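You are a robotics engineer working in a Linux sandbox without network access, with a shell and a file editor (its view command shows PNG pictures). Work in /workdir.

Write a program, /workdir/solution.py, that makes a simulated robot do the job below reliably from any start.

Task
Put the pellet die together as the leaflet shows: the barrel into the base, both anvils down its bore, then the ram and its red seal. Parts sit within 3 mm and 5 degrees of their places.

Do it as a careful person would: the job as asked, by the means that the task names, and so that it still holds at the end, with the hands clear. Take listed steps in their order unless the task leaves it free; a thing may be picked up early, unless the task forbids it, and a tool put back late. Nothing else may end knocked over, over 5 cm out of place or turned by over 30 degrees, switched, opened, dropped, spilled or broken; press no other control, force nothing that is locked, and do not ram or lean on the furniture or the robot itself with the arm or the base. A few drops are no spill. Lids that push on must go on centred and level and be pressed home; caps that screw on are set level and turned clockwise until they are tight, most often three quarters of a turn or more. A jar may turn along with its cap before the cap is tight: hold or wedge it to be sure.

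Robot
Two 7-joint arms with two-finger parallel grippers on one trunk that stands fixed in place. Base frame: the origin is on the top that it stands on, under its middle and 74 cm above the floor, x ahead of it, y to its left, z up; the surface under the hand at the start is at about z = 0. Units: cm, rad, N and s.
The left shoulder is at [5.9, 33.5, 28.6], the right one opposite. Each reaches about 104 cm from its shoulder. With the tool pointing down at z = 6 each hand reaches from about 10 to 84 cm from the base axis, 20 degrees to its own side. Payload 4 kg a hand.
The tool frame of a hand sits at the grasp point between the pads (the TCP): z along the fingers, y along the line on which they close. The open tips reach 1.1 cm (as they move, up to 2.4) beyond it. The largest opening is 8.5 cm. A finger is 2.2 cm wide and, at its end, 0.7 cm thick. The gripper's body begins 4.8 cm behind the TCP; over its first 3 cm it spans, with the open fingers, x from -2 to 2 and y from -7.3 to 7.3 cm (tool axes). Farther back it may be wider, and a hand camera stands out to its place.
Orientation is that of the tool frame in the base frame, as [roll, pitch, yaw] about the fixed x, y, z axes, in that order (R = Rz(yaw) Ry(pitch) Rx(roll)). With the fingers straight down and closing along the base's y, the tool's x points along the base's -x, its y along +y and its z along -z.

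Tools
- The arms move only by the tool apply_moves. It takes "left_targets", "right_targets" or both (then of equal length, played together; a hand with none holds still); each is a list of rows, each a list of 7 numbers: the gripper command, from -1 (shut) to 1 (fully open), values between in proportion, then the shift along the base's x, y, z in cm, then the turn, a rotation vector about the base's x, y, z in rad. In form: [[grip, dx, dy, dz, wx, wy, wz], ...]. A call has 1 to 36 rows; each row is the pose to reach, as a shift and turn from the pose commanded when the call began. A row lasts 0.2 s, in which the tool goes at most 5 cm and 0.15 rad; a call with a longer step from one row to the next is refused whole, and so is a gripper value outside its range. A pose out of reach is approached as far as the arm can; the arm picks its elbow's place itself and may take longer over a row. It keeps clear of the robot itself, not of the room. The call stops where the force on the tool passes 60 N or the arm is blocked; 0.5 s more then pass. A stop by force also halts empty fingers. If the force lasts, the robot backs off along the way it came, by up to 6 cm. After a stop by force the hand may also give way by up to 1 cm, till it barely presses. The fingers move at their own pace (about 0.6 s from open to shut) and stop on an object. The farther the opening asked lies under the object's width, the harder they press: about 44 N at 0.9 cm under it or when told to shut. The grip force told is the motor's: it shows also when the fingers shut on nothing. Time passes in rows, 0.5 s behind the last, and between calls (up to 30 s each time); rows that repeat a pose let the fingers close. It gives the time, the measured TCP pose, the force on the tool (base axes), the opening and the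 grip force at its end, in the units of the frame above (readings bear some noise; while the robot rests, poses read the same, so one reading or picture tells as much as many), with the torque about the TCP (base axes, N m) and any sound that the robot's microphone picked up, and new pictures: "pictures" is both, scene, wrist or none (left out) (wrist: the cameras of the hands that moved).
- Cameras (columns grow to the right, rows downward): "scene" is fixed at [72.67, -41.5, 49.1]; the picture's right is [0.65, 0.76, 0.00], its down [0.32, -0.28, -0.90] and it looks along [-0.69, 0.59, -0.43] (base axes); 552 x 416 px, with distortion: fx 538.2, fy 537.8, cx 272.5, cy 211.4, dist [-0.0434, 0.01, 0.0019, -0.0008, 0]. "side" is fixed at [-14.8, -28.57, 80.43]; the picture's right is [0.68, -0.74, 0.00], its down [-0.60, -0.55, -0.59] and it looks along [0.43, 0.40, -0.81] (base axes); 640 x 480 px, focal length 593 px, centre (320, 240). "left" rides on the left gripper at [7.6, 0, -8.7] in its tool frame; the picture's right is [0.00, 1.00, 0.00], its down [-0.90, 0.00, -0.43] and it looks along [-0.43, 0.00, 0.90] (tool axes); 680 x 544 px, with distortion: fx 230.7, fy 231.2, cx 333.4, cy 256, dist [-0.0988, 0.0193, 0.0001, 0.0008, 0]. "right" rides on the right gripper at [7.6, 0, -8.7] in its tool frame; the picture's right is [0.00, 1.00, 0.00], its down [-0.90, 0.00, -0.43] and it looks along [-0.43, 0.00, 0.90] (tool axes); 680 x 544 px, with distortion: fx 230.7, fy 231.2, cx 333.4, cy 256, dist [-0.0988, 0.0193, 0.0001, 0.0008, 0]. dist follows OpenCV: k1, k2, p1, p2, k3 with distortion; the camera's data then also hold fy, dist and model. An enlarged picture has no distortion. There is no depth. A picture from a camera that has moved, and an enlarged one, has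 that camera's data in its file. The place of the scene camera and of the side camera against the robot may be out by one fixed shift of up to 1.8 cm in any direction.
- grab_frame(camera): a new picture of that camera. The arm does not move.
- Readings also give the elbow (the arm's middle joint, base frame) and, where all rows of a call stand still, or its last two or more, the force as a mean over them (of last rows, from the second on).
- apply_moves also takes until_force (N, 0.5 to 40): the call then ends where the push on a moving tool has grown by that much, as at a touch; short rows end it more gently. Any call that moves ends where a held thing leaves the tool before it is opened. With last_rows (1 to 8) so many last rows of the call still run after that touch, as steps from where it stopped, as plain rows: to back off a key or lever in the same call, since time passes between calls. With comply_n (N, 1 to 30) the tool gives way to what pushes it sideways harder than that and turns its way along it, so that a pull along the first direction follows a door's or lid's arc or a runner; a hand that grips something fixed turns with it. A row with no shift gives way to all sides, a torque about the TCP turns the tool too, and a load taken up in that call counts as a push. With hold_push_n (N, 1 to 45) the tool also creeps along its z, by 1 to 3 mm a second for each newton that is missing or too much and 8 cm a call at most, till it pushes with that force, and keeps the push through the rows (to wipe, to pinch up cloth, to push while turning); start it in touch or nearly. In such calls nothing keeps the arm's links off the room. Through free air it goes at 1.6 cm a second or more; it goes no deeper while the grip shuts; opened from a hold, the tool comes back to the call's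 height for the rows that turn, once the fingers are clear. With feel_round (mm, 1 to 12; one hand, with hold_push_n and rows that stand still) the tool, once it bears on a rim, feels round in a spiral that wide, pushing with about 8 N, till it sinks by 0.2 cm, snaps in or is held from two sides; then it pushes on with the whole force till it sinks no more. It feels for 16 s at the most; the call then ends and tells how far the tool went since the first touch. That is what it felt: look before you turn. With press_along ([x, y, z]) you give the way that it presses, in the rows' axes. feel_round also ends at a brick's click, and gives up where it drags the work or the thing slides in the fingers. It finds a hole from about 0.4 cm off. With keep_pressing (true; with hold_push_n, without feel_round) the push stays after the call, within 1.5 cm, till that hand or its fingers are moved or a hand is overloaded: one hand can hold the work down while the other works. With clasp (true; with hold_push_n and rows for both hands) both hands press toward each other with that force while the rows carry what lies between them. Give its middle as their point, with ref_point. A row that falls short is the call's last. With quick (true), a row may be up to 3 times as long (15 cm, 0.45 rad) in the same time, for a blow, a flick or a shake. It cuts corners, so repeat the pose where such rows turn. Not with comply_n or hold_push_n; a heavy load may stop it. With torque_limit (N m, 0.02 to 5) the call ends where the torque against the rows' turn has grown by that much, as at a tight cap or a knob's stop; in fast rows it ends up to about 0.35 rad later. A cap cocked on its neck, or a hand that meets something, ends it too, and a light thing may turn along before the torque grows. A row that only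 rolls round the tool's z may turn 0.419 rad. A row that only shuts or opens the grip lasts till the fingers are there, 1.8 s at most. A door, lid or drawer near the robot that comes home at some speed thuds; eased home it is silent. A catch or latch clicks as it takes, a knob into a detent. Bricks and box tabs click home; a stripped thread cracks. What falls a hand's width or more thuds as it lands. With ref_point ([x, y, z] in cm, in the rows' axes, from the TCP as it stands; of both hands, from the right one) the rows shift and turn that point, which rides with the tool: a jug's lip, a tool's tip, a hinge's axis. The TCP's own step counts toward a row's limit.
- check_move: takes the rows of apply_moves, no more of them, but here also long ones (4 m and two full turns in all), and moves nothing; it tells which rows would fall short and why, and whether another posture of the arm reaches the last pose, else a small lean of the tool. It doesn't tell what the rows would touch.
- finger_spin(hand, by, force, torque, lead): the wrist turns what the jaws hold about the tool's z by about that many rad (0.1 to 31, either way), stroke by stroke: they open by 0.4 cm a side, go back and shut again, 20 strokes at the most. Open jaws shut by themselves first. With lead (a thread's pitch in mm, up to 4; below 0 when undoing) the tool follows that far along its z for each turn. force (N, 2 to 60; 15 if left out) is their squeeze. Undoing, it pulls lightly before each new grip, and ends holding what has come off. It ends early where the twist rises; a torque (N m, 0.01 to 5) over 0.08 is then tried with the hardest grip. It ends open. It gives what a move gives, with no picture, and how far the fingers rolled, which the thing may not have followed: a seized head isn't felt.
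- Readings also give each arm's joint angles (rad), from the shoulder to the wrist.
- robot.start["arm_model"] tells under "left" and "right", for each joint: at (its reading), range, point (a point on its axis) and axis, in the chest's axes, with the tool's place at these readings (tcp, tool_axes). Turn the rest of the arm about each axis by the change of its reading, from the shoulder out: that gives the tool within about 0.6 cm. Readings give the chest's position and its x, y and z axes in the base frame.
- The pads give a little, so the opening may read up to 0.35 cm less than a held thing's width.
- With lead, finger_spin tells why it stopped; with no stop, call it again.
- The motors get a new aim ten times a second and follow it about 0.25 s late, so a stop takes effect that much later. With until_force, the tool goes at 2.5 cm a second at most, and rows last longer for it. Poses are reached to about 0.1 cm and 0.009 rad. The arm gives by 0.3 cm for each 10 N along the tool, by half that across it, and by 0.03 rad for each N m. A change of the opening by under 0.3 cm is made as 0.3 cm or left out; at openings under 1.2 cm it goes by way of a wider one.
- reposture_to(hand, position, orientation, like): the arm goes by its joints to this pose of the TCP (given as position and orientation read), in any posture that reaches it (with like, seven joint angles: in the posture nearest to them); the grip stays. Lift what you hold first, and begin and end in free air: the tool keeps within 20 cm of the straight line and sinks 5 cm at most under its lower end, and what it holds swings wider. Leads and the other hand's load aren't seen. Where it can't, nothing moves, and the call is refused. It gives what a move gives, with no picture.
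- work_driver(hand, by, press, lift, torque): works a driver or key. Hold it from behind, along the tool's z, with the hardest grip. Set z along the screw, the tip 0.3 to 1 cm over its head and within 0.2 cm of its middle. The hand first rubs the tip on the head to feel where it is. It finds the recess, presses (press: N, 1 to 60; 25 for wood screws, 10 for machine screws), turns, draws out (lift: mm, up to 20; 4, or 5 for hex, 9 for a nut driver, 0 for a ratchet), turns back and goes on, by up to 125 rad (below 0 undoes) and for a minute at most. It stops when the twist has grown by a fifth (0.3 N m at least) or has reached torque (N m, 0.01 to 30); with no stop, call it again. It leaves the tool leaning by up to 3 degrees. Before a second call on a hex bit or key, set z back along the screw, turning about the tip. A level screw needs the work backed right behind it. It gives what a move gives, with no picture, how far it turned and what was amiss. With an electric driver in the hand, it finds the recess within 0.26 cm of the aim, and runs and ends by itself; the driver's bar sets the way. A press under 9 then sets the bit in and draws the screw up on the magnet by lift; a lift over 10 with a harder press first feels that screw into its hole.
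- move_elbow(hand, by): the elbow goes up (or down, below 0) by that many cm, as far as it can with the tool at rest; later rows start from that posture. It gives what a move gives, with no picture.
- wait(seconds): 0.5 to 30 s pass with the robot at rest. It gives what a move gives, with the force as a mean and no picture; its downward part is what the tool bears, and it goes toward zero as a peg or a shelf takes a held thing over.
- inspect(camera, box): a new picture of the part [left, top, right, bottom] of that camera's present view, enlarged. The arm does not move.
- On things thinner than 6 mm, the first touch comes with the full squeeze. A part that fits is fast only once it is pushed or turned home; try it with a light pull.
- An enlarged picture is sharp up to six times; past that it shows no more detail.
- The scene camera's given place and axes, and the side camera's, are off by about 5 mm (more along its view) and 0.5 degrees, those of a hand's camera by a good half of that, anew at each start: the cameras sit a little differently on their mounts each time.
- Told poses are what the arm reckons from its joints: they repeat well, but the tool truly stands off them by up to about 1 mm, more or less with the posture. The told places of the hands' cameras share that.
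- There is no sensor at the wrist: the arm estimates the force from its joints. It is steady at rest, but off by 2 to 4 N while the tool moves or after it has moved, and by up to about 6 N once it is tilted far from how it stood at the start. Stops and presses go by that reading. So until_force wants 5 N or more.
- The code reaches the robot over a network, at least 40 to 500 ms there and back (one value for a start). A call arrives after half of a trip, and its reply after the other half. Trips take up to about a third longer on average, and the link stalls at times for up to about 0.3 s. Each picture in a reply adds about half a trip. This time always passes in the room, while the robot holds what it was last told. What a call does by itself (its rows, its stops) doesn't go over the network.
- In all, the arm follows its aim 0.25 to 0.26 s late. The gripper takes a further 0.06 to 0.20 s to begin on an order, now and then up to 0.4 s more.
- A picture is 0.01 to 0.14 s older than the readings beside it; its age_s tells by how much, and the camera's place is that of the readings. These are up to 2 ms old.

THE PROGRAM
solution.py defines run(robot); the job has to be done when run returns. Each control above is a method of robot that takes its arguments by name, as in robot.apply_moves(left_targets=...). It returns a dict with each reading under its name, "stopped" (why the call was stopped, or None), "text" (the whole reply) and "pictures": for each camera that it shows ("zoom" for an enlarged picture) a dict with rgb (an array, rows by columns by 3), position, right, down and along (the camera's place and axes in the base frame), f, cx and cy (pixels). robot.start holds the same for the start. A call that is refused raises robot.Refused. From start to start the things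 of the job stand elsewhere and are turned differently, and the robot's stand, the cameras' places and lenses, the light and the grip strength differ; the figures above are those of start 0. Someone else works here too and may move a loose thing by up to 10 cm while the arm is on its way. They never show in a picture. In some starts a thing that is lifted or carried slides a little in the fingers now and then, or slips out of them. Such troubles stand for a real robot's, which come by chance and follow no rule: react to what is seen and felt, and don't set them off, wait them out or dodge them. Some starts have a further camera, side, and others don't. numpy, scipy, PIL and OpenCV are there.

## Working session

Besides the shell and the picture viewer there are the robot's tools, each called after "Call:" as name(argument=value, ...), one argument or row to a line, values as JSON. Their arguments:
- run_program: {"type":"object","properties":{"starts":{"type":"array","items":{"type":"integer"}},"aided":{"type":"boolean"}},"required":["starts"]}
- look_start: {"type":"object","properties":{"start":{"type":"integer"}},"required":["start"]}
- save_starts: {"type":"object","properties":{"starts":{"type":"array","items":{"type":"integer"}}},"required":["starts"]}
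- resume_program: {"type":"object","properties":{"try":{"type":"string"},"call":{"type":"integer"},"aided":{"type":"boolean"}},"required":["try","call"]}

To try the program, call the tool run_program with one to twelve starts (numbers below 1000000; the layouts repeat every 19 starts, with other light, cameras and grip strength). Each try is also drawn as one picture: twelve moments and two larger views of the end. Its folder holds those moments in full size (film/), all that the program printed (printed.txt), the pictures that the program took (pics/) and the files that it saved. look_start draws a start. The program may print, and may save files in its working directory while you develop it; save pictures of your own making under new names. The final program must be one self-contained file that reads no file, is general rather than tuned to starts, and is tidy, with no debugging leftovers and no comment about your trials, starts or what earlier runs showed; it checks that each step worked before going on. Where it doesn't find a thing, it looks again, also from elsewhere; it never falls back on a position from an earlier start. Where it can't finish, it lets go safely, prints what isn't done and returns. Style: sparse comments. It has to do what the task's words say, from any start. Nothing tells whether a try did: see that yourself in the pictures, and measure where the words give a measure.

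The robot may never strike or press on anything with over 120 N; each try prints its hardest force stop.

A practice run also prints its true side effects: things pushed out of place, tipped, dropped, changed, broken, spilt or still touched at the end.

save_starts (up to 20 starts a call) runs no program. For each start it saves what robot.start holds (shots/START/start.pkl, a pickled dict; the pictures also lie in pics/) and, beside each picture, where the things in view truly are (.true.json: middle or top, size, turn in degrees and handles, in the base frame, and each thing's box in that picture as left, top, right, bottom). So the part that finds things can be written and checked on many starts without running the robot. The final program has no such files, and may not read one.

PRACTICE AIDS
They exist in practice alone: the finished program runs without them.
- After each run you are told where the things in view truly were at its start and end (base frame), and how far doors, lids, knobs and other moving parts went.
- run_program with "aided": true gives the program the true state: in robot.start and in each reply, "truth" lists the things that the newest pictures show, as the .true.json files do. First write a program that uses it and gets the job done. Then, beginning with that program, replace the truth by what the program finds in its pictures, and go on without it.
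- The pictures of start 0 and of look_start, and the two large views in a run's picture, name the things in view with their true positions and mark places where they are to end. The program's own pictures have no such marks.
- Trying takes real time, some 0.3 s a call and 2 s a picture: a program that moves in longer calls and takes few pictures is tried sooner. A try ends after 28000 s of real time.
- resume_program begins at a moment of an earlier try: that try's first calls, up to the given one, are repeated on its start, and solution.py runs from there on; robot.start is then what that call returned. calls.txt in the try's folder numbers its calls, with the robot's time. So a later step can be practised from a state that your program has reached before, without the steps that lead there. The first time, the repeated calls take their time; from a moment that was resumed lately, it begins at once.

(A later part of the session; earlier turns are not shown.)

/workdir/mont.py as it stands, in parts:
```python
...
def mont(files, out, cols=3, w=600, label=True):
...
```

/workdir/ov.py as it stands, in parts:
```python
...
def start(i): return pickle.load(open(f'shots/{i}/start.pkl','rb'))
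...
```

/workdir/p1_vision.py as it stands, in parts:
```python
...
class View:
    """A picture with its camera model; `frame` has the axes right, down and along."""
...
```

View /workdir/v/a.jpg

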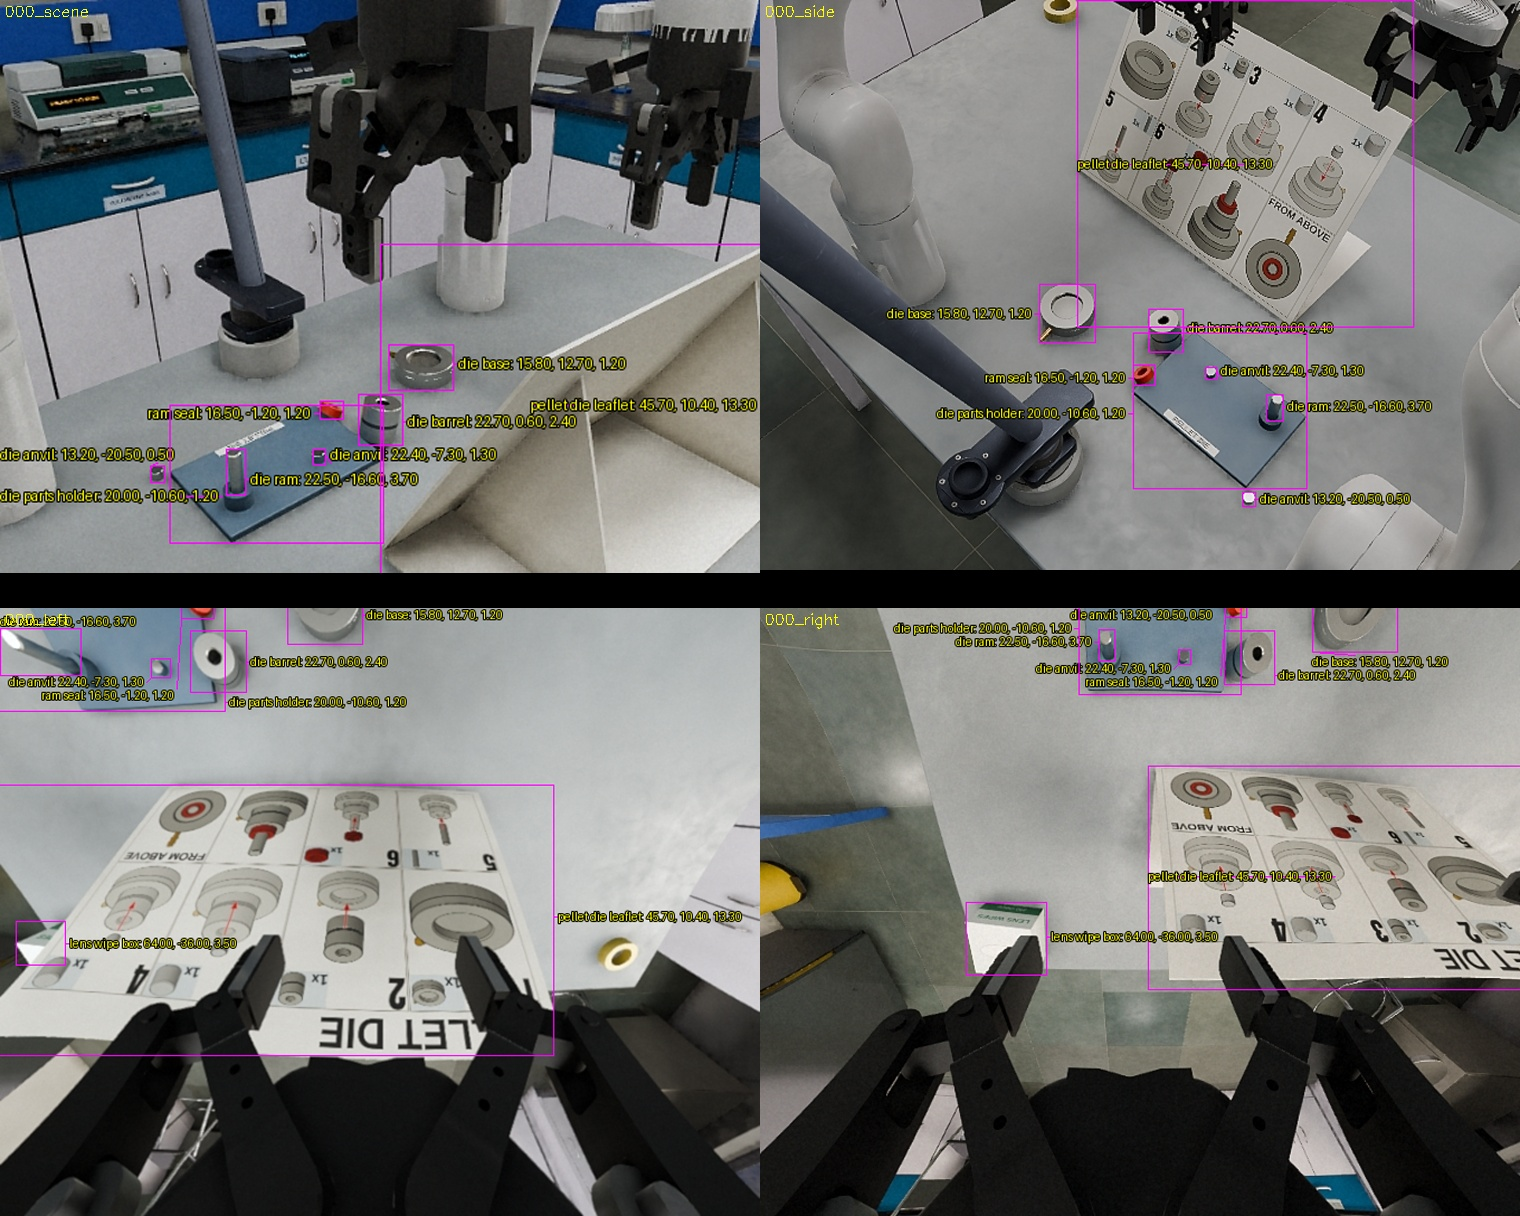

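```bash
cd /workdir; df -h . | tail -1; ls runs/006_start10 runs/006_start10/pics | head -30; cut -c1-200 runs/006_start10/calls.txt | sed -n 1,12p; grep -n "grip" runs/00[4679]*/printed.txt | cut -c1-150; python3 - <<'E'
import ov, numpy as np
from p1_vision import *
np.set_printoptions(precision=4,suppress=True,linewidth=200)
for i in range(0,19,2):
    s=ov.start(i)
    for h in ('left','right'):
        T=np.eye(4); T[:3,:3]=Rotation.from_euler('xyz',s[h+'_orientation']).as_matrix(); T[:3,3]=s[h+'_position']
        M=np.linalg.inv(T)@View(s['pictures'][h]).frame
        p=s['pictures'][h]
        print(i,h,M[:3,3],M[:3,2],M[:3,0],p['f'],p['cx'],p['cy'],p['rgb'].shape, T[:3,3], s['chest position'], np.array(s['arm_model'][h]['point'][1]))
print([k for k in s if k not in('pictures',)])
E
```

```text
/dev/vda        252G  1.8G   80G   3% /
runs/006_start10:
calls.txt
film
film.png
log.pkl
pics
printed.txt
solution.py

runs/006_start10/pics:
000_left.json
000_left.png
000_right.json
000_right.png
000_scene.json
000_scene.png
000_side.json
000_side.png
010_zoom.json
010_zoom.png
012_zoom.json
012_zoom.png
016_zoom.json
016_zoom.png
019_zoom.json
019_zoom.png
022_left.json
022_left.png
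023_zoom.json
023_zoom.png
1 2.7 s apply_moves
2 4.2 s apply_moves
3 7.2 s apply_moves
4 9.7 s apply_moves
5 11.5 s apply_moves
6 12.8 s apply_moves
7 14.0 s apply_moves
8 14.0 s inspect
9 16.0 s apply_moves
10 16.1 s inspect
11 17.8 s apply_moves
12 20.3 s apply_moves
runs/004_start1/printed.txt:5:right grip 6 6.04 0.0 [-0.7, 0.2, 1.3] None
runs/004_start1/printed.txt:8:right grip 0 4.02 40.8 [-0.1, -0.8, 1.0] None
runs/004_start1/printed.txt:16:right grip 6 6.04 0.0 [0.3, 0.3, 1.1] None
runs/004_start1/printed.txt:20:right grip 3 3.04 0.1 [-0.1, -0.7, 0.3] None
runs/004_start1/printed.txt:23:right grip 0 1.29 40.3 [-0.6, 0.0, 0.3] None
runs/004_start1/printed.txt:31:right grip 3 2.96 0.0 [-0.2, -0.6, 0.6] None
runs/004_start1/printed.txt:35:right grip 3 2.96 0.1 [-1.3, 0.6, 1.5] None
runs/004_start1/printed.txt:38:right grip 0 0.0 32.2 [-1.0, -0.2, 0.9] None
runs/004_start1/printed.txt:46:right grip 3 3.0 0.0 [-0.3, -0.1, 0.9] None
runs/004_start1/printed.txt:50:right grip 4.2 4.21 0.1 [-0.8, 0.2, 0.8] None
runs/004_start1/printed.txt:53:right grip 2.4 2.5 2.7 [-1.3, -1.0, 1.5] None
runs/004_start1/printed.txt:61:right grip 4.2 4.25 0.0 [-1.0, 0.0, 1.1] None
runs/006_start10/printed.txt:6:left grip 6 6.04 0.1 [0.2, 0.3, 1.3] None
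runs/006_start10/printed.txt:9:left grip 0 3.95 19.6 [0.1, 0.2, 1.9] None
runs/006_start10/printed.txt:15:left grip 6 6.04 0.1 [-1.3, 0.0, 1.4] None
runs/006_start10/printed.txt:19:left grip 3 3.04 0.2 [0.3, 0.3, 1.9] None
runs/006_start10/printed.txt:22:left grip 0 1.25 19.9 [-0.6, 1.7, 7.0] None
runs/006_start10/printed.txt:28:left grip 3 3.0 0.1 [-0.2, 0.6, 1.7] None
runs/006_start10/printed.txt:32:left grip 3 3.0 0.0 [0.5, -1.0, 0.4] None
runs/006_start10/printed.txt:35:left grip 0 0.0 16.0 [1.1, -0.5, 7.5] None
runs/006_start10/printed.txt:41:left grip 3 3.0 0.0 [0.0, -0.2, 1.2] None
runs/006_start10/printed.txt:45:left grip 3 3.0 0.0 [0.0, -0.6, 0.0] None
runs/006_start10/printed.txt:48:left grip 0 1.33 20.0 [0.0, 0.1, 3.4] None
runs/006_start10/printed.txt:54:left grip 3 3.0 0.0 [-0.9, 1.1, 2.3] None
runs/006_start10/printed.txt:58:left grip 4.2 4.22 0.1 [-0.4, 0.6, 1.1] None
runs/006_start10/printed.txt:61:left grip 2.3 2.47 3.1 [-1.2, 1.4, 2.7] None
runs/006_start10/printed.txt:62:left grip 2.0 2.32 8.3 [-1.2, 1.5, 2.7] None
runs/006_start10/printed.txt:82:left grip 4.2 4.22 0.0 [0.0, -0.2, 1.9] None
runs/007_start10/printed.txt:2:left grip 4.2 4.22 0.1 [-0.8, 0.0, 0.7] None
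runs/007_start10/printed.txt:5:left grip 2.2 2.43 5.1 [-0.7, -0.5, 1.3] None
runs/007_start10/printed.txt:6:left grip 1.8 2.24 10.3 [-0.7, -0.4, 1.2] None
runs/007_start10/printed.txt:7:left grip 1.4 2.13 17.3 [-0.7, -0.4, 1.3] None
runs/007_start10/printed.txt:8:left grip 0 2.13 16.8 [-0.6, -0.5, 1.3] None
runs/007_start10/printed.txt:30:left grip 4.2 4.22 0.0 [-0.3, 0.7, 1.4] None
runs/009_start10/printed.txt:1:left grip 1.6 1.63 0.1 [-0.4, 0.8, 1.2] None
0 left [ 7.56   -0.0204 -8.63  ] [-0.4301 -0.0002  0.9028] [-0.0005  1.     -0.0001] 230.7 333.4 256.0 (544, 680, 3) [42.49 17.58 27.53] [0.01, 0.01, 28.57] [ 5.93 33.53  0.  ]
0 right [ 7.68    0.0187 -8.69  ] [-0.4296  0.0011  0.903 ] [ 0.      1.     -0.0011] 230.7 333.4 256.0 (544, 680, 3) [ 43.85 -13.66  32.63] [0.01, 0.01, 28.57] [  5.99 -33.54   0.  ]
2 left [ 7.7273 -0.024  -8.5946] [-0.4302 -0.      0.9027] [-0.0007  1.     -0.0003] 230.7 333.4 256.0 (544, 680, 3) [38.7  24.77 30.92] [-0.01, 0.01, 28.58] [ 5.6  33.36  0.  ]
2 right [ 7.62    0.0066 -8.67  ] [-0.4295 -0.0006  0.9031] [-0.0014  1.      0.0001] 230.7 333.4 256.0 (544, 680, 3) [ 44.57 -11.35  29.64] [-0.01, 0.01, 28.58] [  6.06 -33.53   0.  ]
4 left [ 7.57   -0.0104 -8.63  ] [-0.4305 -0.0018  0.9026] [-0.0004  1.      0.0018] 230.7 333.4 256.0 (544, 680, 3) [45.48  6.39 27.12] [-0.0, -0.0, 28.58] [ 6.18 33.51  0.  ]
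4 right [ 7.6974 -0.0158 -8.7046] [-0.4319  0.0002  0.9019] [0.0013 1.     0.0006] 230.7 333.4 256.0 (544, 680, 3) [ 46.91 -27.45  24.34] [-0.0, -0.0, 28.58] [  5.74 -33.47   0.  ]
6 left [ 7.53   -0.0321 -8.64  ] [-0.43    0.0017  0.9029] [-0.0002  1.     -0.0019] 230.7 333.4 256.0 (544, 680, 3) [44.18 12.69 34.17] [-0.01, -0.01, 28.59] [ 6.11 33.53  0.  ]
6 right [ 7.6913  0.0113 -8.6777] [-0.4305  0.0013  0.9026] [ 0.0011  1.     -0.001 ] 230.7 333.4 256.0 (544, 680, 3) [ 45.53 -29.74  26.82] [-0.01, -0.01, 28.59] [  5.62 -33.38   0.  ]
8 left [ 7.6714 -0.0418 -8.6377] [-0.429  -0.0024  0.9033] [-0.0024  1.      0.0017] 230.7 333.4 256.0 (544, 680, 3) [42.91 16.65 28.96] [-0.01, 0.01, 28.59] [ 5.97 33.54  0.  ]
8 right [ 7.5827  0.0317 -8.6651] [-0.4278 -0.0013  0.9039] [-0.0007  1.      0.0011] 230.7 333.4 256.0 (544, 680, 3) [ 41.77 -19.21  33.12] [-0.01, 0.01, 28.59] [  5.84 -33.51   0.  ]
10 left [ 7.61    0.0806 -8.61  ] [-0.4296  0.0002  0.9031] [-0.0002  1.     -0.0003] 230.7 333.4 256.0 (544, 680, 3) [42.58 17.29 31.21] [-0.01, -0.01, 28.58] [ 5.97 33.54  0.  ]
10 right [ 7.6326 -0.0173 -8.7053] [-0.429   0.0017  0.9033] [ 0.0005  1.     -0.0017] 230.7 333.4 256.0 (544, 680, 3) [ 50.22 -20.84  29.81] [-0.01, -0.01, 28.58] [  5.85 -33.52   0.  ]
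12 left [ 7.5255  0.0017 -8.6302] [-0.4304  0.0008  0.9026] [ 0.0001  1.     -0.0007] 230.7 333.4 256.0 (544, 680, 3) [50.35 35.41 31.38] [0.01, -0.01, 28.59] [ 5.62 33.38  0.  ]
12 right [ 7.67    0.0006 -8.71  ] [-0.4311  0.0007  0.9023] [-0.0005  1.     -0.001 ] 230.7 333.4 256.0 (544, 680, 3) [ 43.38 -15.25  29.  ] [0.01, -0.01, 28.59] [  5.97 -33.54   0.  ]
14 left [ 7.59    0.0134 -8.62  ] [-0.4313  0.0008  0.9022] [ 0.0007  1.     -0.0006] 230.7 333.4 256.0 (544, 680, 3) [43.54 32.51 27.61] [-0.0, 0.01, 28.59] [ 5.58 33.33  0.  ]
14 right [ 7.67   -0.0297 -8.7   ] [-0.4311  0.0008  0.9024] [ 0.0001  1.     -0.0008] 230.7 333.4 256.0 (544, 680, 3) [ 43.65 -14.45  29.31] [-0.0, 0.01, 28.59] [  6.01 -33.54   0.  ]
16 left [ 7.5799 -0.0583 -8.6301] [-0.4313 -0.0001  0.9022] [-0.0002  1.      0.0001] 230.7 333.4 256.0 (544, 680, 3) [37.37 26.8  32.15] [0.01, 0.0, 28.58] [ 6.47 32.74  0.  ]
16 right [ 7.6526  0.0271 -8.6653] [-0.4306  0.0007  0.9026] [-0.0004  1.     -0.0009] 230.7 333.4 256.0 (544, 680, 3) [ 44.69 -10.84  26.08] [0.01, 0.0, 28.58] [  6.07 -33.53   0.  ]
18 left [ 7.66    0.0996 -8.63  ] [-0.4298  0.001   0.9029] [-0.0007  1.     -0.0014] 230.7 333.4 256.0 (544, 680, 3) [45.72  5.02 27.46] [-0.0, -0.0, 28.58] [ 6.21 33.5   0.  ]
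18 right [ 7.64   -0.0369 -8.67  ] [-0.4308  0.0015  0.9025] [ 0.0009  1.     -0.0014] 230.7 333.4 256.0 (544, 680, 3) [ 49.88 -42.78  29.06] [-0.0, -0.0, 28.58] [  6.23 -33.48   0.  ]
['stopped', 'text', 'clock', 'left_position', 'left_orientation', 'left_contact_force', 'left_wrist_torque', 'left_opening', 'left_gripper_force', 'left_joint angles', 'left_elbow', 'right_position', 'right_orientation', 'right_contact_force', 'right_wrist_torque', 'right_opening', 'right_gripper_force', 'right_joint angles', 'right_elbow', 'chest position', 'chest axes', 'arm_model']
```

```bash
cd /workdir
python3 - <<'E'
import pickle,cv2,mont,glob
fs=sorted(glob.glob('runs/006_start10/film/*'))
print(fs[:20])
L=pickle.load(open('runs/006_start10/log.pkl','rb'))
print([(i,l['tag'],l['cam']) for i,l in enumerate(L)])
L3=pickle.load(open('runs/003_start1/log.pkl','rb'))
print([(i,l['tag'],l['cam']) for i,l in enumerate(L3)])
mont.mont([L[i]['pic']['rgb'][:,:,::-1].copy() for i in range(min(20,len(L)))],'v/a.jpg',5,380)
E
```

```text
['runs/006_start10/film/00_0s.png', 'runs/006_start10/film/01_13s.png', 'runs/006_start10/film/02_28s.png', 'runs/006_start10/film/03_40s.png', 'runs/006_start10/film/04_53s.png', 'runs/006_start10/film/05_65s.png', 'runs/006_start10/film/06_76s.png', 'runs/006_start10/film/07_87s.png', 'runs/006_start10/film/08_101s.png', 'runs/006_start10/film/09_113s.png', 'runs/006_start10/film/10_127s.png', 'runs/006_start10/film/11_135s.png']
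[(0, 'barrel pre', 'left'), (1, 'barrel around', 'left'), (2, 'barrel held', 'left'), (3, 'barrel hover', 'left'), (4, 'view', 'left'), (5, 'barrel in', 'left'), (6, 'view', 'left'), (7, 'barrel done', 'left'), (8, 'anvil pre', 'left'), (9, 'anvil around', 'left'), (10, 'anvil held', 'left'), (11, 'anvil hover', 'left'), (12, 'view', 'left'), (13, 'anvil in', 'left'), (14, 'view', 'left'), (15, 'anvil done', 'left'), (16, 'anvil pre', 'left'), (17, 'anvil around', 'left'), (18, 'anvil held', 'left'), (19, 'anvil hover', 'left'), (20, 'view', 'left'), (21, 'anvil in', 'left'), (22, 'view', 'left'), (23, 'anvil done', 'left'), (24, 'ram pre', 'left'), (25, 'ram around', 'left'), (26, 'ram held', 'left'), (27, 'ram hover', 'left'), (28, 'view', 'left'), (29, 'ram in', 'left'), (30, 'view', 'left'), (31, 'ram done', 'left'), (32, 'seal pre', 'left'), (33, 'seal around', 'left'), (34, 'seal held', 'left'), (35, 'seal hover', 'left'), (36, 'view', 'left'), (37, 'seal in', 'left'), (38, 'view', 'left'), (39, 'seal done', 'left')]
[(0, 'fingers', 'right'), (1, 'finger', 'right'), (2, 'finger', 'right'), (3, 'finger', 'right'), (4, 'finger', 'right'), (5, 'finger', 'right'), (6, 'finger', 'right'), (7, 'finger', 'right'), (8, 'finger', 'right'), (9, 'hand', 'scene'), (10, 'touch', 'scene'), (11, 'view', 'right'), (12, 'base', 'right'), (13, 'barrel', 'right'), (14, 'seal', 'right'), (15, 'anvil', 'right'), (16, 'ram', 'right'), (17, 'view', 'right'), (18, 'base', 'right'), (19, 'barrel', 'right'), (20, 'seal', 'right'), (21, 'anvil', 'right'), (22, 'ram', 'right'), (23, 'view', 'right'), (24, 'base', 'right'), (25, 'barrel', 'right'), (26, 'seal', 'right'), (27, 'anvil', 'right'), (28, 'ram', 'right'), (29, 'view', 'right'), (30, 'base', 'right'), (31, 'barrel', 'right'), (32, 'seal',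 'right'), (33, 'anvil', 'right'), (34, 'ram', 'right'), (35, 'view', 'right'), (36, 'base', 'right'), (37, 'barrel', 'right'), (38, 'seal', 'right'), (39, 'anvil', 'right'), (40, 'ram', 'right'), (41, 'hand', 'scene')]
```

View /workdir/v/a.jpg

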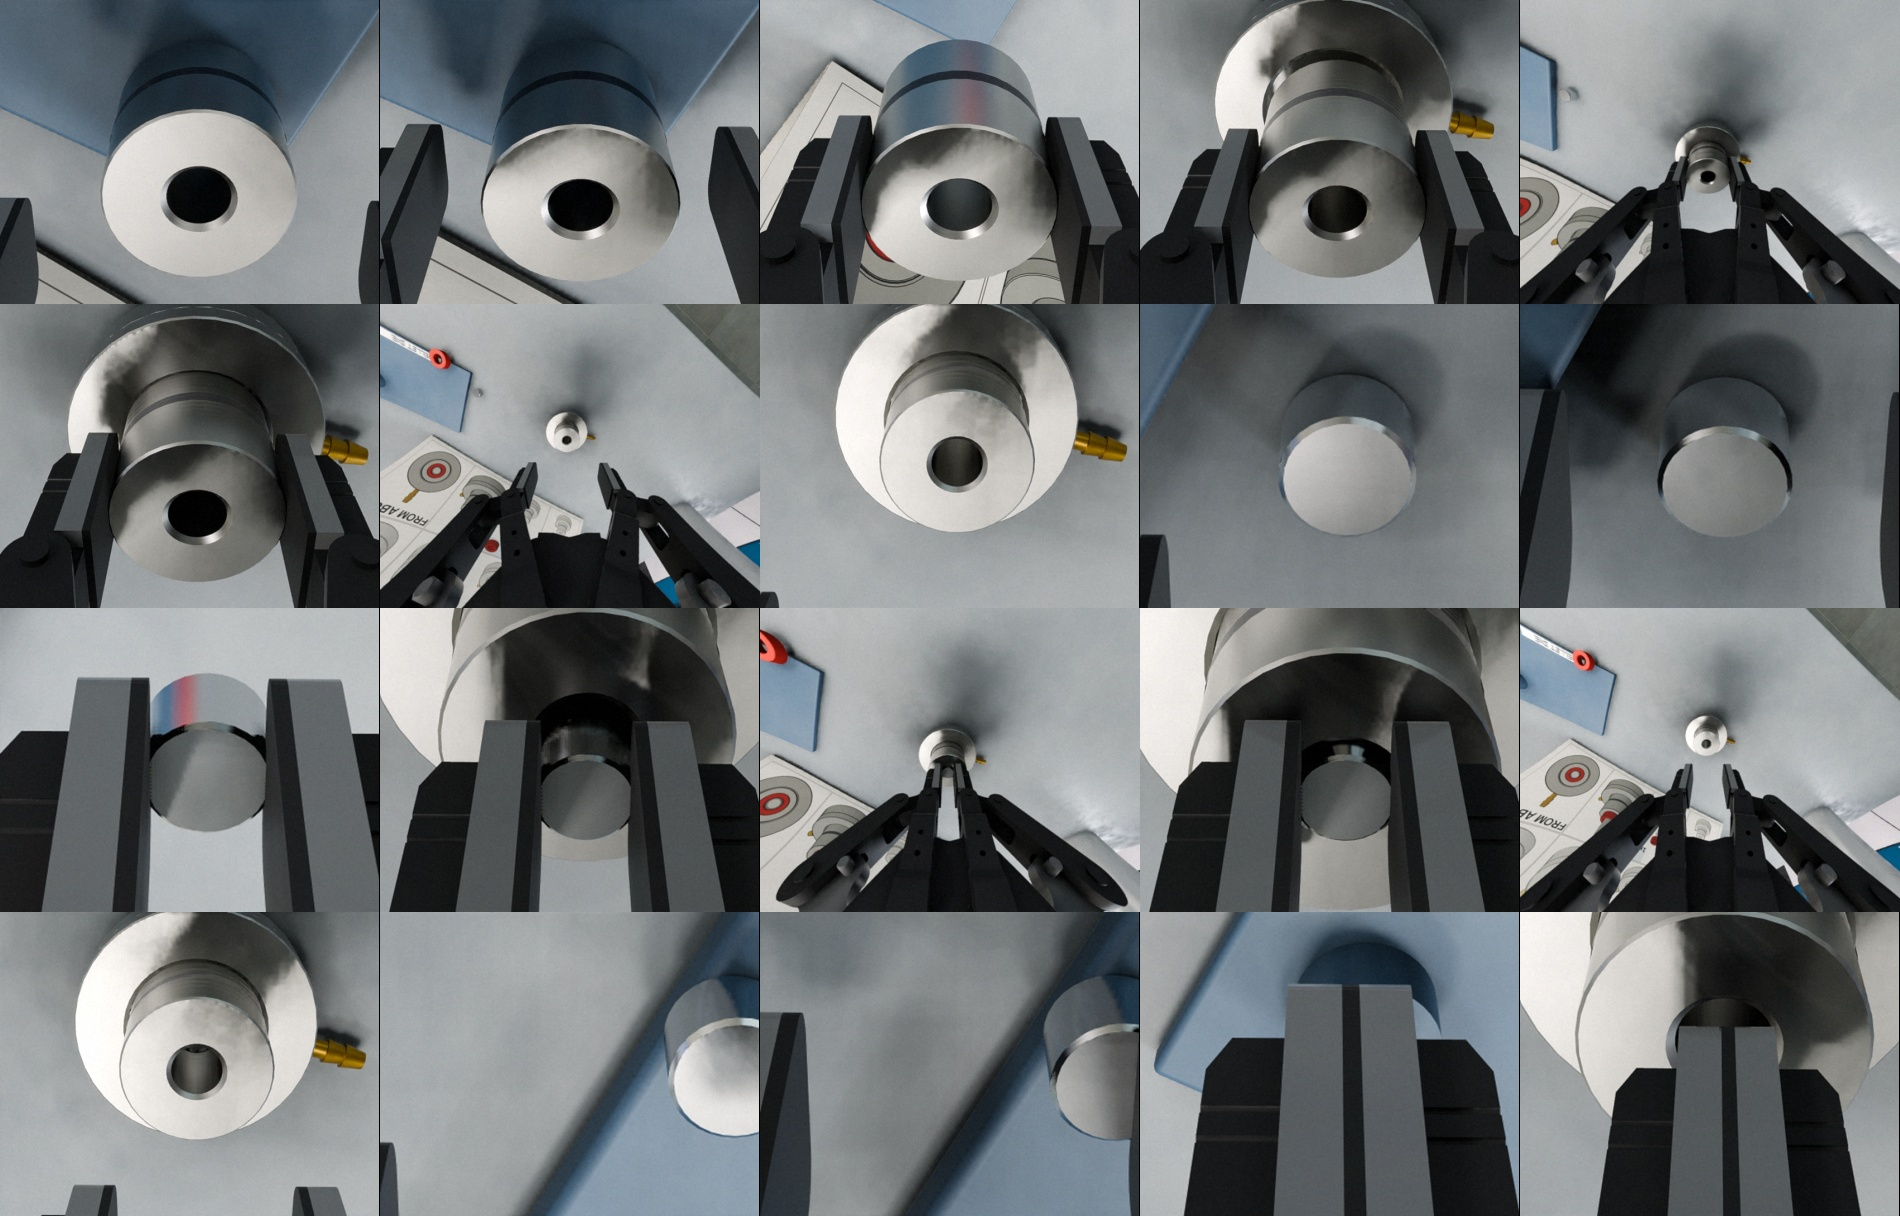

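```bash
cd /workdir; cat > p1_vision.py <<'E'
"""Assemble the pellet die: barrel into the base, two anvils, the ram, then the red seal.

Units are cm, rad and N. A pose is a 4x4 matrix; a part's axis is its pose's z.
"""
import itertools
from dataclasses import dataclass
from functools import cached_property, lru_cache

import cv2
import numpy as np
from numpy.lib.stride_tricks import sliding_window_view
from scipy.spatial import ConvexHull
from scipy.spatial.transform import Rotation

X, Y, UP = np.eye(3)


# ---------------------------------------------------------------- geometry

def unit(v):
    return v / np.maximum(np.linalg.norm(v, axis=-1, keepdims=True), 1e-9)


def wrap(angle):
    return (angle + np.pi) % (2 * np.pi) - np.pi


def heading(angle):
    return np.array([np.cos(angle), np.sin(angle), 0.0])


def bearing(v):
    return np.arctan2(v[1], v[0])


def pose(position=(0, 0, 0), turn=(0, 0, 0)):
    m = np.eye(4)
    m[:3, :3] = cv2.Rodrigues(np.array(turn, float))[0]
    m[:3, 3] = position
    return m


def along(position, axis):
    """The pose at `position` whose z is `axis`."""
    cross = np.cross(UP, axis)
    hinge = unit(cross) if cross.any() else X
    return pose(position, hinge * np.arctan2(np.linalg.norm(cross), axis[2]))


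def shifted(m, by):
    m = m.copy()
    m[:3, 3] += by
    return m


def apply(m, points):
    return np.asarray(points) @ m[:3, :3].T + m[:3, 3]


def turn_between(a, b):
    return Rotation.from_matrix(b[:3, :3] @ a[:3, :3].T).as_rotvec()


def swing_between(a, b):
    return np.linalg.norm(turn_between(a, b))


def gap(a, b):
    return np.linalg.norm(a[:3, 3] - b[:3, 3])


def flat_gap(a, b):
    return np.linalg.norm(a[:2, 3] - b[:2, 3])


def tilt(m):
    return np.arccos(min(abs(m[2, 2]), 1))


def circle(n):
    angle = np.arange(n) * 2 * np.pi / n
    return np.column_stack([np.cos(angle), np.sin(angle), np.zeros(n)])


def segments(pairs, spacing):
    """Points and tangents along straight edges."""
    points, tangents = [], []
    for a, b in np.asarray(pairs, float):
        n = max(2, int(np.linalg.norm(b - a) / spacing))
        points.append(a + np.outer((np.arange(n) + 0.5) / n, b - a))
        tangents.append(np.tile(unit(b - a), (n, 1)))
    return np.vstack(points), np.vstack(tangents)


def joined(edge_sets):
    return tuple(np.vstack(column) for column in zip(*edge_sets))


class Solid:
    """A convex body, as the planes that bound it."""

    def __init__(self, corners):
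        self.corners = np.asarray(corners, float)
        self.hull = ConvexHull(self.corners)
        self.planes = np.unique(self.hull.equations.round(5), axis=0)
        self.low, self.high = self.corners.min(0), self.corners.max(0)

    def placed(self, at):
        return Solid(apply(at, self.corners))

    def distance(self, points):
        return (points @ self.planes[:, :3].T + self.planes[:, 3]).max(-1)

    def hides(self, eye, points):
        start = self.planes[:, :3] @ eye + self.planes[:, 3]
        end = points @ self.planes[:, :3].T + self.planes[:, 3]
        cut = start / np.where(start == end, 1e-9, start - end)
        enter = np.where(start > 0, np.where(end < 0, cut, np.inf), 0).max(-1)
        leave = np.where((start <= 0) & (end > 0), cut, 1).min(-1)
        return enter < leave

    def wires(self, spacing):
        pairs = {tuple(sorted(p)) for face in self.hull.simplices for p in itertools.combinations(face, 2)}
        inner, _ = segments(self.corners[sorted(pairs)], spacing)
        return np.vstack([self.corners[self.hull.vertices], inner])


def grid(*ranges):
    return list(itertools.product(*ranges))


def box(*ranges):
    return Solid(grid(*ranges))


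def rod(a, b, radius, sides=16):
    a, b = np.array(a, float), np.array(b, float)
    ring = apply(along(a, unit(b - a)), radius * circle(sides))
    return Solid(np.vstack([ring, ring + b - a]))


def hidden_by(solids, eye, points):
    hidden = np.zeros(len(points), bool)
    for solid in solids:
        hidden |= solid.hides(eye, points)
    return hidden


def clearance(points, solids, limit):
    """The least distance from the points to the solids, up to `limit`."""
    for solid in solids:
        near = np.all((points > solid.low - limit) & (points < solid.high + limit), 1)
        if near.any():
            limit = min(limit, solid.distance(points[near]).min())
        if limit <= 0:
            break
    return limit


# ---------------------------------------------------------------- shapes

@dataclass(eq=False)
class Part:
    """A turned part, with its origin in its middle."""
    name: str
    radius: float
    height: float
    chamfer: float
    bore: float = 0.0
    bore_chamfer: float = 0.0
    bands: tuple = ()

    @cached_property
    def solid(self):
        end = (self.height / 2 - 0.02) * UP
        return rod(-end, end, self.radius - 0.02)

    @property
    def extent(self):
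        return np.hypot(self.radius, self.height / 2)

    def middle_height(self, lean):
        return self.radius * np.sin(lean) + self.height / 2 * np.cos(lean)

    def edges(self, eye, n=48):
        """Points and tangents of the rims and flanks that are seen from `eye`."""
        r, h, c, k = self.radius, self.height / 2, self.chamfer, self.bore_chamfer
        out = circle(n)
        around = out[:, [1, 0, 2]] * [-1, 1, 0]
        rims = [(r, z, [(1, 0)]) for z in self.bands]
        for s in (1, -1):
            rims += [(r - c, s * h, [(0, s), (1, s)]), (r, s * (h - c), [(1, 0), (1, s)])]
            if self.bore and s * eye[2] > h:
                rims += [(self.bore + k, s * h, [(0, s)]), (self.bore, s * (h - k), [(-1, s)])]
        edges = []
        for radius, z, faces in rims:
            seen = np.any([a * (out @ eye - radius) + b * (eye[2] - z) > 0 for a, b in faces], 0)
            edges.append((radius * out[seen] + z * UP, around[seen]))
        reach = np.hypot(*eye[:2])
        if reach > 1.5 * r:
            count = np.clip(self.height * reach / np.linalg.norm(eye) * n / (2 * np.pi * r), 2, n / 2)
            feet = [r * heading(bearing(eye) + s * np.arccos(r / reach)) for s in (1, -1)]
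            edges.append(segments([(f - (h - c) * UP, f + (h - c) * UP) for f in feet], self.height / count))
        return joined(edges)


BASE = Part("base", 3.6, 2.4, 0.045, 2.03, 0.12)
BARREL = Part("barrel", 2.0, 4.0, 0.055, 0.665, 0.12, bands=(-0.245, 0.15))
ANVIL = Part("anvil", 0.65, 1.0, 0.05)
RAM = Part("ram", 0.65, 5.8, 0.1)
SEAL = Part("seal", 1.3, 1.0, 0.05, 0.675, 0.1)


class Stack:
    """Parts on one axis, each with the height of its middle over the stack's origin."""

    def __init__(self, layers):
        self.layers = layers

    def edges(self, eye, n=48):
        edges = []
        for i, (part, z) in enumerate(self.layers):
            points, tangents = part.edges(eye - z * UP, n)
            points = points + z * UP
            shown = np.ones(len(points), bool)
            for other, level in self.layers[:i] + self.layers[i + 1:]:
                shown &= ~other.solid.hides(eye - level * UP, points - level * UP)
            edges.append((points[shown], tangents[shown]))
        return joined(edges)


class Holder:
    """The blue plate with the ram's socket; its origin is on the table."""
    half, top = np.array([9.0, 6.0]), 0.8
    socket, socket_radius, socket_top = np.array([6.0, 2.5, 0.0]), 1.4, 2.4

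    def edges(self, eye, n=48):
        plate = [(x * self.half[0], y * self.half[1], self.top) for x, y in ((1, 1), (-1, 1), (-1, -1), (1, -1))]
        label = [((-4, y, self.top), (4, y, self.top)) for y in (-5.8, -4.75)]
        out = circle(n // 2)
        rim = self.socket + self.socket_radius * out + self.socket_top * UP
        return joined([segments(list(zip(plate, plate[1:] + plate[:1])) + label, 30 / n), (rim, np.cross(UP, out))])

    def covers(self, at, point, margin):
        return bool(np.all(np.abs(apply(np.linalg.inv(at), point)[:2]) < self.half + margin))

    def solids(self, at):
        plate = box(*[(-h, h) for h in self.half], (0, self.top - 0.02))
        socket = rod(self.socket, self.socket + self.socket_top * UP, self.socket_radius)
        return plate.placed(at), socket.placed(at)


HOLDER = Holder()
PAD_HALF, PAD_LENGTH, PAD_CORNER, PAD_RUBBER, PAD_THICKNESS = 1.1, 3.75, 0.5, 0.158, 0.66


def tip_reach(width):
    """How far the finger tips stand beyond the TCP."""
    return np.interp(width, [0, 1.3, 2.6, 4, 5, 6, 7.3, 8.5], [2.42, 2.44, 2.39, 2.25, 2.09, 1.89, 1.53, 1.09])


class Pads:
    """The finger pads in the tool's frame."""

    def __init__(self, width):
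        self.width = width

    def edges(self, eye, n=48):
        half, r, tip = PAD_HALF, PAD_CORNER, tip_reach(self.width)
        root, pairs = tip - PAD_LENGTH, []
        centre = np.array([half - r, 0, tip - r])
        sight = unit((centre - eye) * [1, 0, 1])
        crown = centre + r * np.array([sight[2], 0, -sight[0]])
        for s in (1, -1):
            face, seam, back = (s * (self.width / 2 + d) for d in (0, PAD_RUBBER, PAD_THICKNESS))
            pairs += [((half, y, root + 0.1), (half, y, tip - r - 0.1)) for y in (seam, back)]
            pairs += [((half, seam, root), (half, back, root)),
                      ((-half, face, root + 1.2), (-half, face, tip - r - 0.1)),
                      ((half - r - 0.1, face, tip), (r + 0.1 - half, face, tip)),
                      (crown + (face + s * 0.1) * Y, crown + (back - s * 0.1) * Y)]
        return joined(segments([p], np.linalg.norm(np.subtract(*p)) * 4 / n) for p in pairs)


# ---------------------------------------------------------------- pictures

class View:
    """A picture with its camera model; `frame` has the axes right, down and along."""

    def __init__(self, picture, frame=None):
        self.picture, self.rgb = picture, picture["rgb"]
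        if frame is None:
            frame = np.eye(4)
            frame[:3] = np.column_stack([picture[k] for k in ("right", "down", "along", "position")])
        self.frame, self.eye = frame, frame[:3, 3]
        self.f = np.array([picture["f"], picture.get("fy", picture["f"])])
        self.centre = np.array([picture["cx"], picture["cy"]]) - 0.5
        self.dist = np.asarray(picture.get("dist", np.zeros(5)), float)
        self.size = np.array(self.rgb.shape[1::-1])

    def shrunk(self, factor):
        size = np.rint(self.size * min(factor, 1)).astype(int)
        ratio = size / self.size
        (f, fy), (cx, cy) = self.f * ratio, (self.centre + 0.5) * ratio
        rgb = cv2.resize(self.rgb, size.tolist(), interpolation=cv2.INTER_AREA)
        return View(dict(rgb=rgb, f=f, fy=fy, cx=cx, cy=cy, dist=self.dist), self.frame)

    def project(self, points):
        local = (np.asarray(points) - self.eye) @ self.frame[:3, :3]
        xy = local[..., :2] / np.maximum(local[..., 2:], 1e-3)
        r2 = np.minimum(np.sum(xy ** 2, -1, keepdims=True), 9)
        k1, k2, p1, p2 = self.dist[:4]
        skew = 2 * xy * (xy @ [p2, p1])[..., None] + r2 * [p2, p1]
        return (xy * (1 + k1 * r2 + k2 * r2 ** 2) + skew) * self.f + self.centre

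    def on_plane(self, pixels, z):
        xy = (np.asarray(pixels, float).reshape(-1, 1, 2) - self.centre) / self.f
        xy = cv2.undistortPoints(xy, np.eye(3), self.dist).reshape(-1, 2)
        rays = np.column_stack([xy, np.ones(len(xy))]) @ self.frame[:3, :3].T
        return self.eye + rays * ((z - self.eye[2]) / np.minimum(rays[:, 2:], -1e-3))

    def inside(self, pixels, margin=2):
        return np.all((pixels >= margin) & (pixels < self.size - 1 - margin), -1)

    def scale(self, point):
        """Pixels for each cm at `point`."""
        return self.f[0] / max((point - self.eye) @ self.frame[:3, 2], 1.0)

    def trace(self, points, tangents):
        pixels = self.project(points)
        t = unit(self.project(points + 0.01 * tangents) - pixels)
        return pixels, t[:, ::-1] * [1, -1]

    @cached_property
    def balanced(self):
        rgb = cv2.GaussianBlur(self.rgb.astype(np.float32), (0, 0), 0.7)
        return np.moveaxis(rgb, 2, 0)

    @cached_property
    def red(self):
        r, g, b = self.balanced
        return ((r - g) / (r + g + 20) > 0.27) & (r > b)

    @cached_property
    def tone(self):
        return cv2.GaussianBlur(22 * np.sqrt(self.rgb.astype(np.float32) + 8), (0, 0), 0.9)

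    @cached_property
    def gradients(self):
        gx = cv2.Sobel(self.tone, cv2.CV_32F, 1, 0, scale=1 / 8)
        gy = cv2.Sobel(self.tone, cv2.CV_32F, 0, 1, scale=1 / 8)
        return (gx * gx).mean(2), (gy * gy).mean(2), (gx * gy).mean(2)

    @cached_property
    def grain(self):
        xx, yy, _ = self.gradients
        return max(1.0, 3 * float(np.sqrt(np.percentile((xx + yy)[::3, ::3], 35))))

    @cached_property
    def directions(self):
        """Edge directions as doubled angles, weighted by a strength that saturates."""
        xx, yy, xy = self.gradients
        return (xx - yy + 2j * xy).astype(np.complex64) / (xx + yy + self.grain ** 2)

    def edge_offsets(self, pixels, normals, window):
        """For each point, the offset along its normal to the likeliest edge, and its weight."""
        steps = np.arange(-int(window) - 2, int(window) + 3)
        profile = 0
        for side in (-1.5, 0, 1.5):
            at = (pixels + side * normals[:, ::-1] * [1, -1])[:, None] + steps[:, None] * normals[:, None]
            profile = profile + cv2.remap(self.tone, at.astype(np.float32), None, cv2.INTER_LINEAR,
                                          borderMode=cv2.BORDER_REPLICATE) / 3
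        slope = np.sqrt(np.mean((profile[:, 2:] - profile[:, :-2]) ** 2, 2)) / 2
        before, here, after = slope[:, :-2], slope[:, 1:-1], slope[:, 2:]
        offset = steps[2:-2] + 0.5 * (before - after) / np.minimum(before - 2 * here + after, -1e-6)
        strength = ((here > before) & (here >= after)) * here ** 2 / (here ** 2 + (2 * self.grain) ** 2)
        best = np.argmax(strength * np.exp(-1.5 * (offset / window) ** 2), 1)[:, None]
        return np.take_along_axis(offset, best, 1)[:, 0], np.take_along_axis(strength, best, 1)[:, 0]


def visible_edges(view, shape, at, screens=(), n=48):
    """The shape's edge points in the picture, but for those behind the solids in `screens`."""
    points, tangents = shape.edges(apply(np.linalg.inv(at), view.eye), n)
    points, tangents = apply(at, points), tangents @ at[:3, :3].T
    pixels, normals = view.trace(points, tangents)
    keep = view.inside(pixels) & ~hidden_by(screens, view.eye, points)
    return points[keep], pixels[keep], normals[keep]


def share_in_view(view, shape, at, screens=()):
    return len(visible_edges(view, shape, at, screens)[0]) / len(shape.edges(apply(np.linalg.inv(at), view.eye))[0])


def agreement(view, shape, at, screens=()):
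    """The share of the shape's edges that the picture shows, from 0 to 1."""
    points, pixels, normals = visible_edges(view, shape, at, screens)
    if len(points) < 40:
        return 0.0
    offset, strength = view.edge_offsets(pixels, normals, 2)
    u, v = np.rint(pixels + np.clip(offset, -2, 2)[:, None] * normals).astype(int).T
    aligned = (view.directions[v, u] * (normals @ [1, -1j]) ** 2).real
    return float(np.mean(np.maximum(aligned, 0) ** 2 * (strength > 0) * np.exp(-(offset / 1.5) ** 2)))


def fit(view, shape, guess, sigma, window=8, screens=(), prior=None, axes=np.eye(3)):
    """Lay the shape's edges on the picture's; `sigma` is the prior's spread along and about `axes`."""
    prior = guess if prior is None else prior
    sigma, at = np.asarray(sigma, float), guess.copy()
    for w in np.geomspace(max(window, 2), 2, 7):
        points, pixels, normals = visible_edges(view, shape, at, screens, 72)
        if len(points) < 20:
            break
        offset, strength = view.edge_offsets(pixels, normals, w)
        motions = [np.broadcast_to(a, points.shape) for a in axes.T]
        motions += [np.cross(a, points - at[:3, 3]) for a in axes.T]
        jac = np.sum((view.project(points + 1e-3 * np.array(motions)) - pixels) * normals, 2).T / 1e-3
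        away = np.r_[(at[:3, 3] - prior[:3, 3]) @ axes, turn_between(prior, at) @ axes]
        step = np.zeros(6)
        for spread in (w, w / 2, w / 3):
            weight = strength / (1 + ((offset - jac @ step) / spread) ** 2) ** 2 / (2 * w) ** 2
            normal = jac.T @ (jac * weight[:, None]) + np.diag(sigma ** -2)
            step = np.linalg.solve(normal, jac.T @ (weight * offset) - away / sigma ** 2)
        at[:3, :3] = pose(turn=axes @ step[3:])[:3, :3] @ at[:3, :3]
        at[:3, 3] += axes @ step[:3]
    return at, agreement(view, shape, at, screens)


def best_fit(view, shape, guesses, sigma, window=8, **options):
    return max((fit(view, shape, guess, sigma, window, **options) for guess in guesses), key=lambda r: r[1])


def nudged(at, step, axes=(X, Y)):
    return [at] + [shifted(at, s * step * axis) for axis in axes for s in (1, -1)]


def search(view, shape, rests, wanted, pixels_per_cm, count=6):
    """The poses at which the shape best matches the picture.

    Each of `rests` is a way in which the shape may stand at the origin; `wanted` tells
    for an array of positions whether they are to be tried.
    """
    small = view.shrunk(pixels_per_cm / view.scale(view.on_plane(view.size / 2, 0)[0]))
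    bins, pad, cell = 12, 64, int(np.clip(0.14 * small.f[0], 12, 90))
    turns = np.exp(-2j * np.pi * np.arange(bins) / bins).astype(np.complex64)
    match = (small.directions * turns[:, None, None]).real
    match = np.pad(match * np.abs(match), ((0, 0), (pad, pad + cell), (pad, pad + cell)))
    windows = sliding_window_view(match, (cell, cell), axis=(1, 2))
    found = []
    for corner in map(np.array, grid(*(range(0, n, cell) for n in small.size))):
        middle = corner + cell // 2
        probes = corner + cell * np.array(grid((0, 0.5, 1), (0, 0.5, 1)))
        if not wanted(small.on_plane(probes, rests[0][2, 3])).any():
            continue
        for rest in rests:
            at = rest.copy()
            at[:3, 3] = small.on_plane(middle, rest[2, 3])[0]
            points, tangents = shape.edges(apply(np.linalg.inv(at), small.eye), 28)
            pixels, normals = small.trace(apply(at, points), tangents @ at[:3, :3].T)
            u, v = (np.clip(np.rint(pixels - middle), -pad, pad).astype(int) + corner + pad).T
            k = np.rint(np.angle(normals @ [1, 1j]) * bins / np.pi).astype(int) % bins
            scores = windows[k, v, u].mean(0)
            peaks = (scores == cv2.dilate(scores, np.ones((9, 9)))) & (scores > 0.15)
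            found += [(scores[row, col], corner + (col, row), rest) for row, col in np.argwhere(peaks)]
    poses = []
    for _, pixel, rest in sorted(found, key=lambda f: -f[0])[:60 * count]:
        at = rest.copy()
        at[:3, 3] = small.on_plane(pixel, rest[2, 3])[0]
        if len(poses) < count and sum(gap(at, p) < 8 / pixels_per_cm for p in poses) < 2 and wanted(at[None, :3, 3])[0]:
            poses.append(at)
    return poses
E
cat > t7.py <<'E'
import p1_vision as S, numpy as np, pickle, vis, mont, time
from p1_vision import *
np.set_printoptions(precision=3,suppress=True,linewidth=180)
L=pickle.load(open('runs/003_start1/log.pkl','rb')); Mt=pickle.load(open('v/Mt.pkl','rb'))
M=np.eye(4); M[:3]=[[0,-0.9027,-0.4302,7.63],[1,0,0,0],[0,-0.4302,0.9027,-8.66]]
W=[8.5,8.5,6,6,4,2.6,1.3]
rng=np.random.default_rng(0)
print(Mt@np.linalg.inv(M))
for i,w in zip(range(1,8),W):
    for k in range(3):
        M0=Mt@pose(rng.normal(0,.2,3),rng.normal(0,.005,3)) if k else M
        v=View(L[i]['pic'],M0); t=time.time()
        # pads pose as seen by the told camera
        at,sc=best_fit(v,Pads(w+.03),nudged(np.eye(4),.25,(X,Y,UP)),[.3,.3,.3,.005,.005,.005],0.25*v.scale(np.zeros(3)),prior=np.eye(4))
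        Mn=np.linalg.inv(at)@M0
        E=Mn@np.linalg.inv(Mt)
        print(i,w,round(v.scale(np.zeros(3))),round(sc,2),apply(E,[0,0,2.4])-[0,0,2.4],turn_between(np.eye(4),E),round(time.time()-t,2))
E
python3 t7.py
```

```text
[[ 1.     0.    -0.003  0.028]
 [-0.     1.     0.004 -0.014]
 [ 0.003 -0.004  1.    -0.15 ]
 [ 0.     0.     0.     1.   ]]
1 8.5 122 0.95 [-0.004 -0.001 -0.022] [ 0.002  0.002 -0.001] 0.14
1 8.5 122 0.97 [-0.007  0.008 -0.043] [0.001 0.    0.002] 0.11
1 8.5 119 0.96 [ 0.01   0.026 -0.083] [ 0.003 -0.005  0.002] 0.11
2 8.5 122 0.89 [-0.007  0.018 -0.025] [0.003 0.003 0.001] 0.12
2 8.5 118 0.88 [ 0.01  -0.005 -0.076] [ 0.002 -0.003 -0.001] 0.11
2 8.5 121 0.87 [-0.003  0.028 -0.003] [0.003 0.005 0.003] 0.11
3 6 123 0.92 [-0.004  0.003 -0.03 ] [ 0.002  0.002 -0.   ] 0.11
3 6 120 0.94 [ 0.023  0.026 -0.103] [ 0.002 -0.004  0.002] 0.12
3 6 121 0.93 [-0.009  0.008 -0.037] [-0.001  0.002  0.   ] 0.12
4 6 124 0.9 [-0.012  0.015 -0.025] [0.003 0.003 0.001] 0.13
4 6 124 0.84 [-0.019  0.034  0.038] [0.002 0.008 0.008] 0.13
4 6 123 0.63 [ 0.023  0.027 -0.026] [-0.01  -0.001  0.005] 0.11
5 4 96 0.9 [ 0.004  0.007 -0.042] [0.002 0.002 0.   ] 0.13
5 4 95 0.86 [-0.004  0.01  -0.05 ] [ 0.001 -0.003  0.001] 0.13
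5 4 96 0.89 [ 0.003  0.006 -0.041] [0.003 0.002 0.   ] 0.12
6 2.6 126 0.95 [ 0.005  0.01  -0.043] [0.002 0.002 0.   ] 0.13
6 2.6 128 0.95 [ 0.004  0.011 -0.049] [ 0.001 -0.    -0.001] 0.14
6 2.6 126 0.72 [-0.022  0.013 -0.079] [-0.    -0.01   0.002] 0.13
7 1.3 132 0.95 [ 0.014  0.01  -0.052] [0.002 0.001 0.   ] 0.14
7 1.3 135 0.94 [ 0.018  0.01  -0.073] [ 0.001 -0.003  0.002] 0.13
7 1.3 131 0.95 [ 0.017  0.01  -0.068] [ 0.002 -0.002 -0.001] 0.14
```

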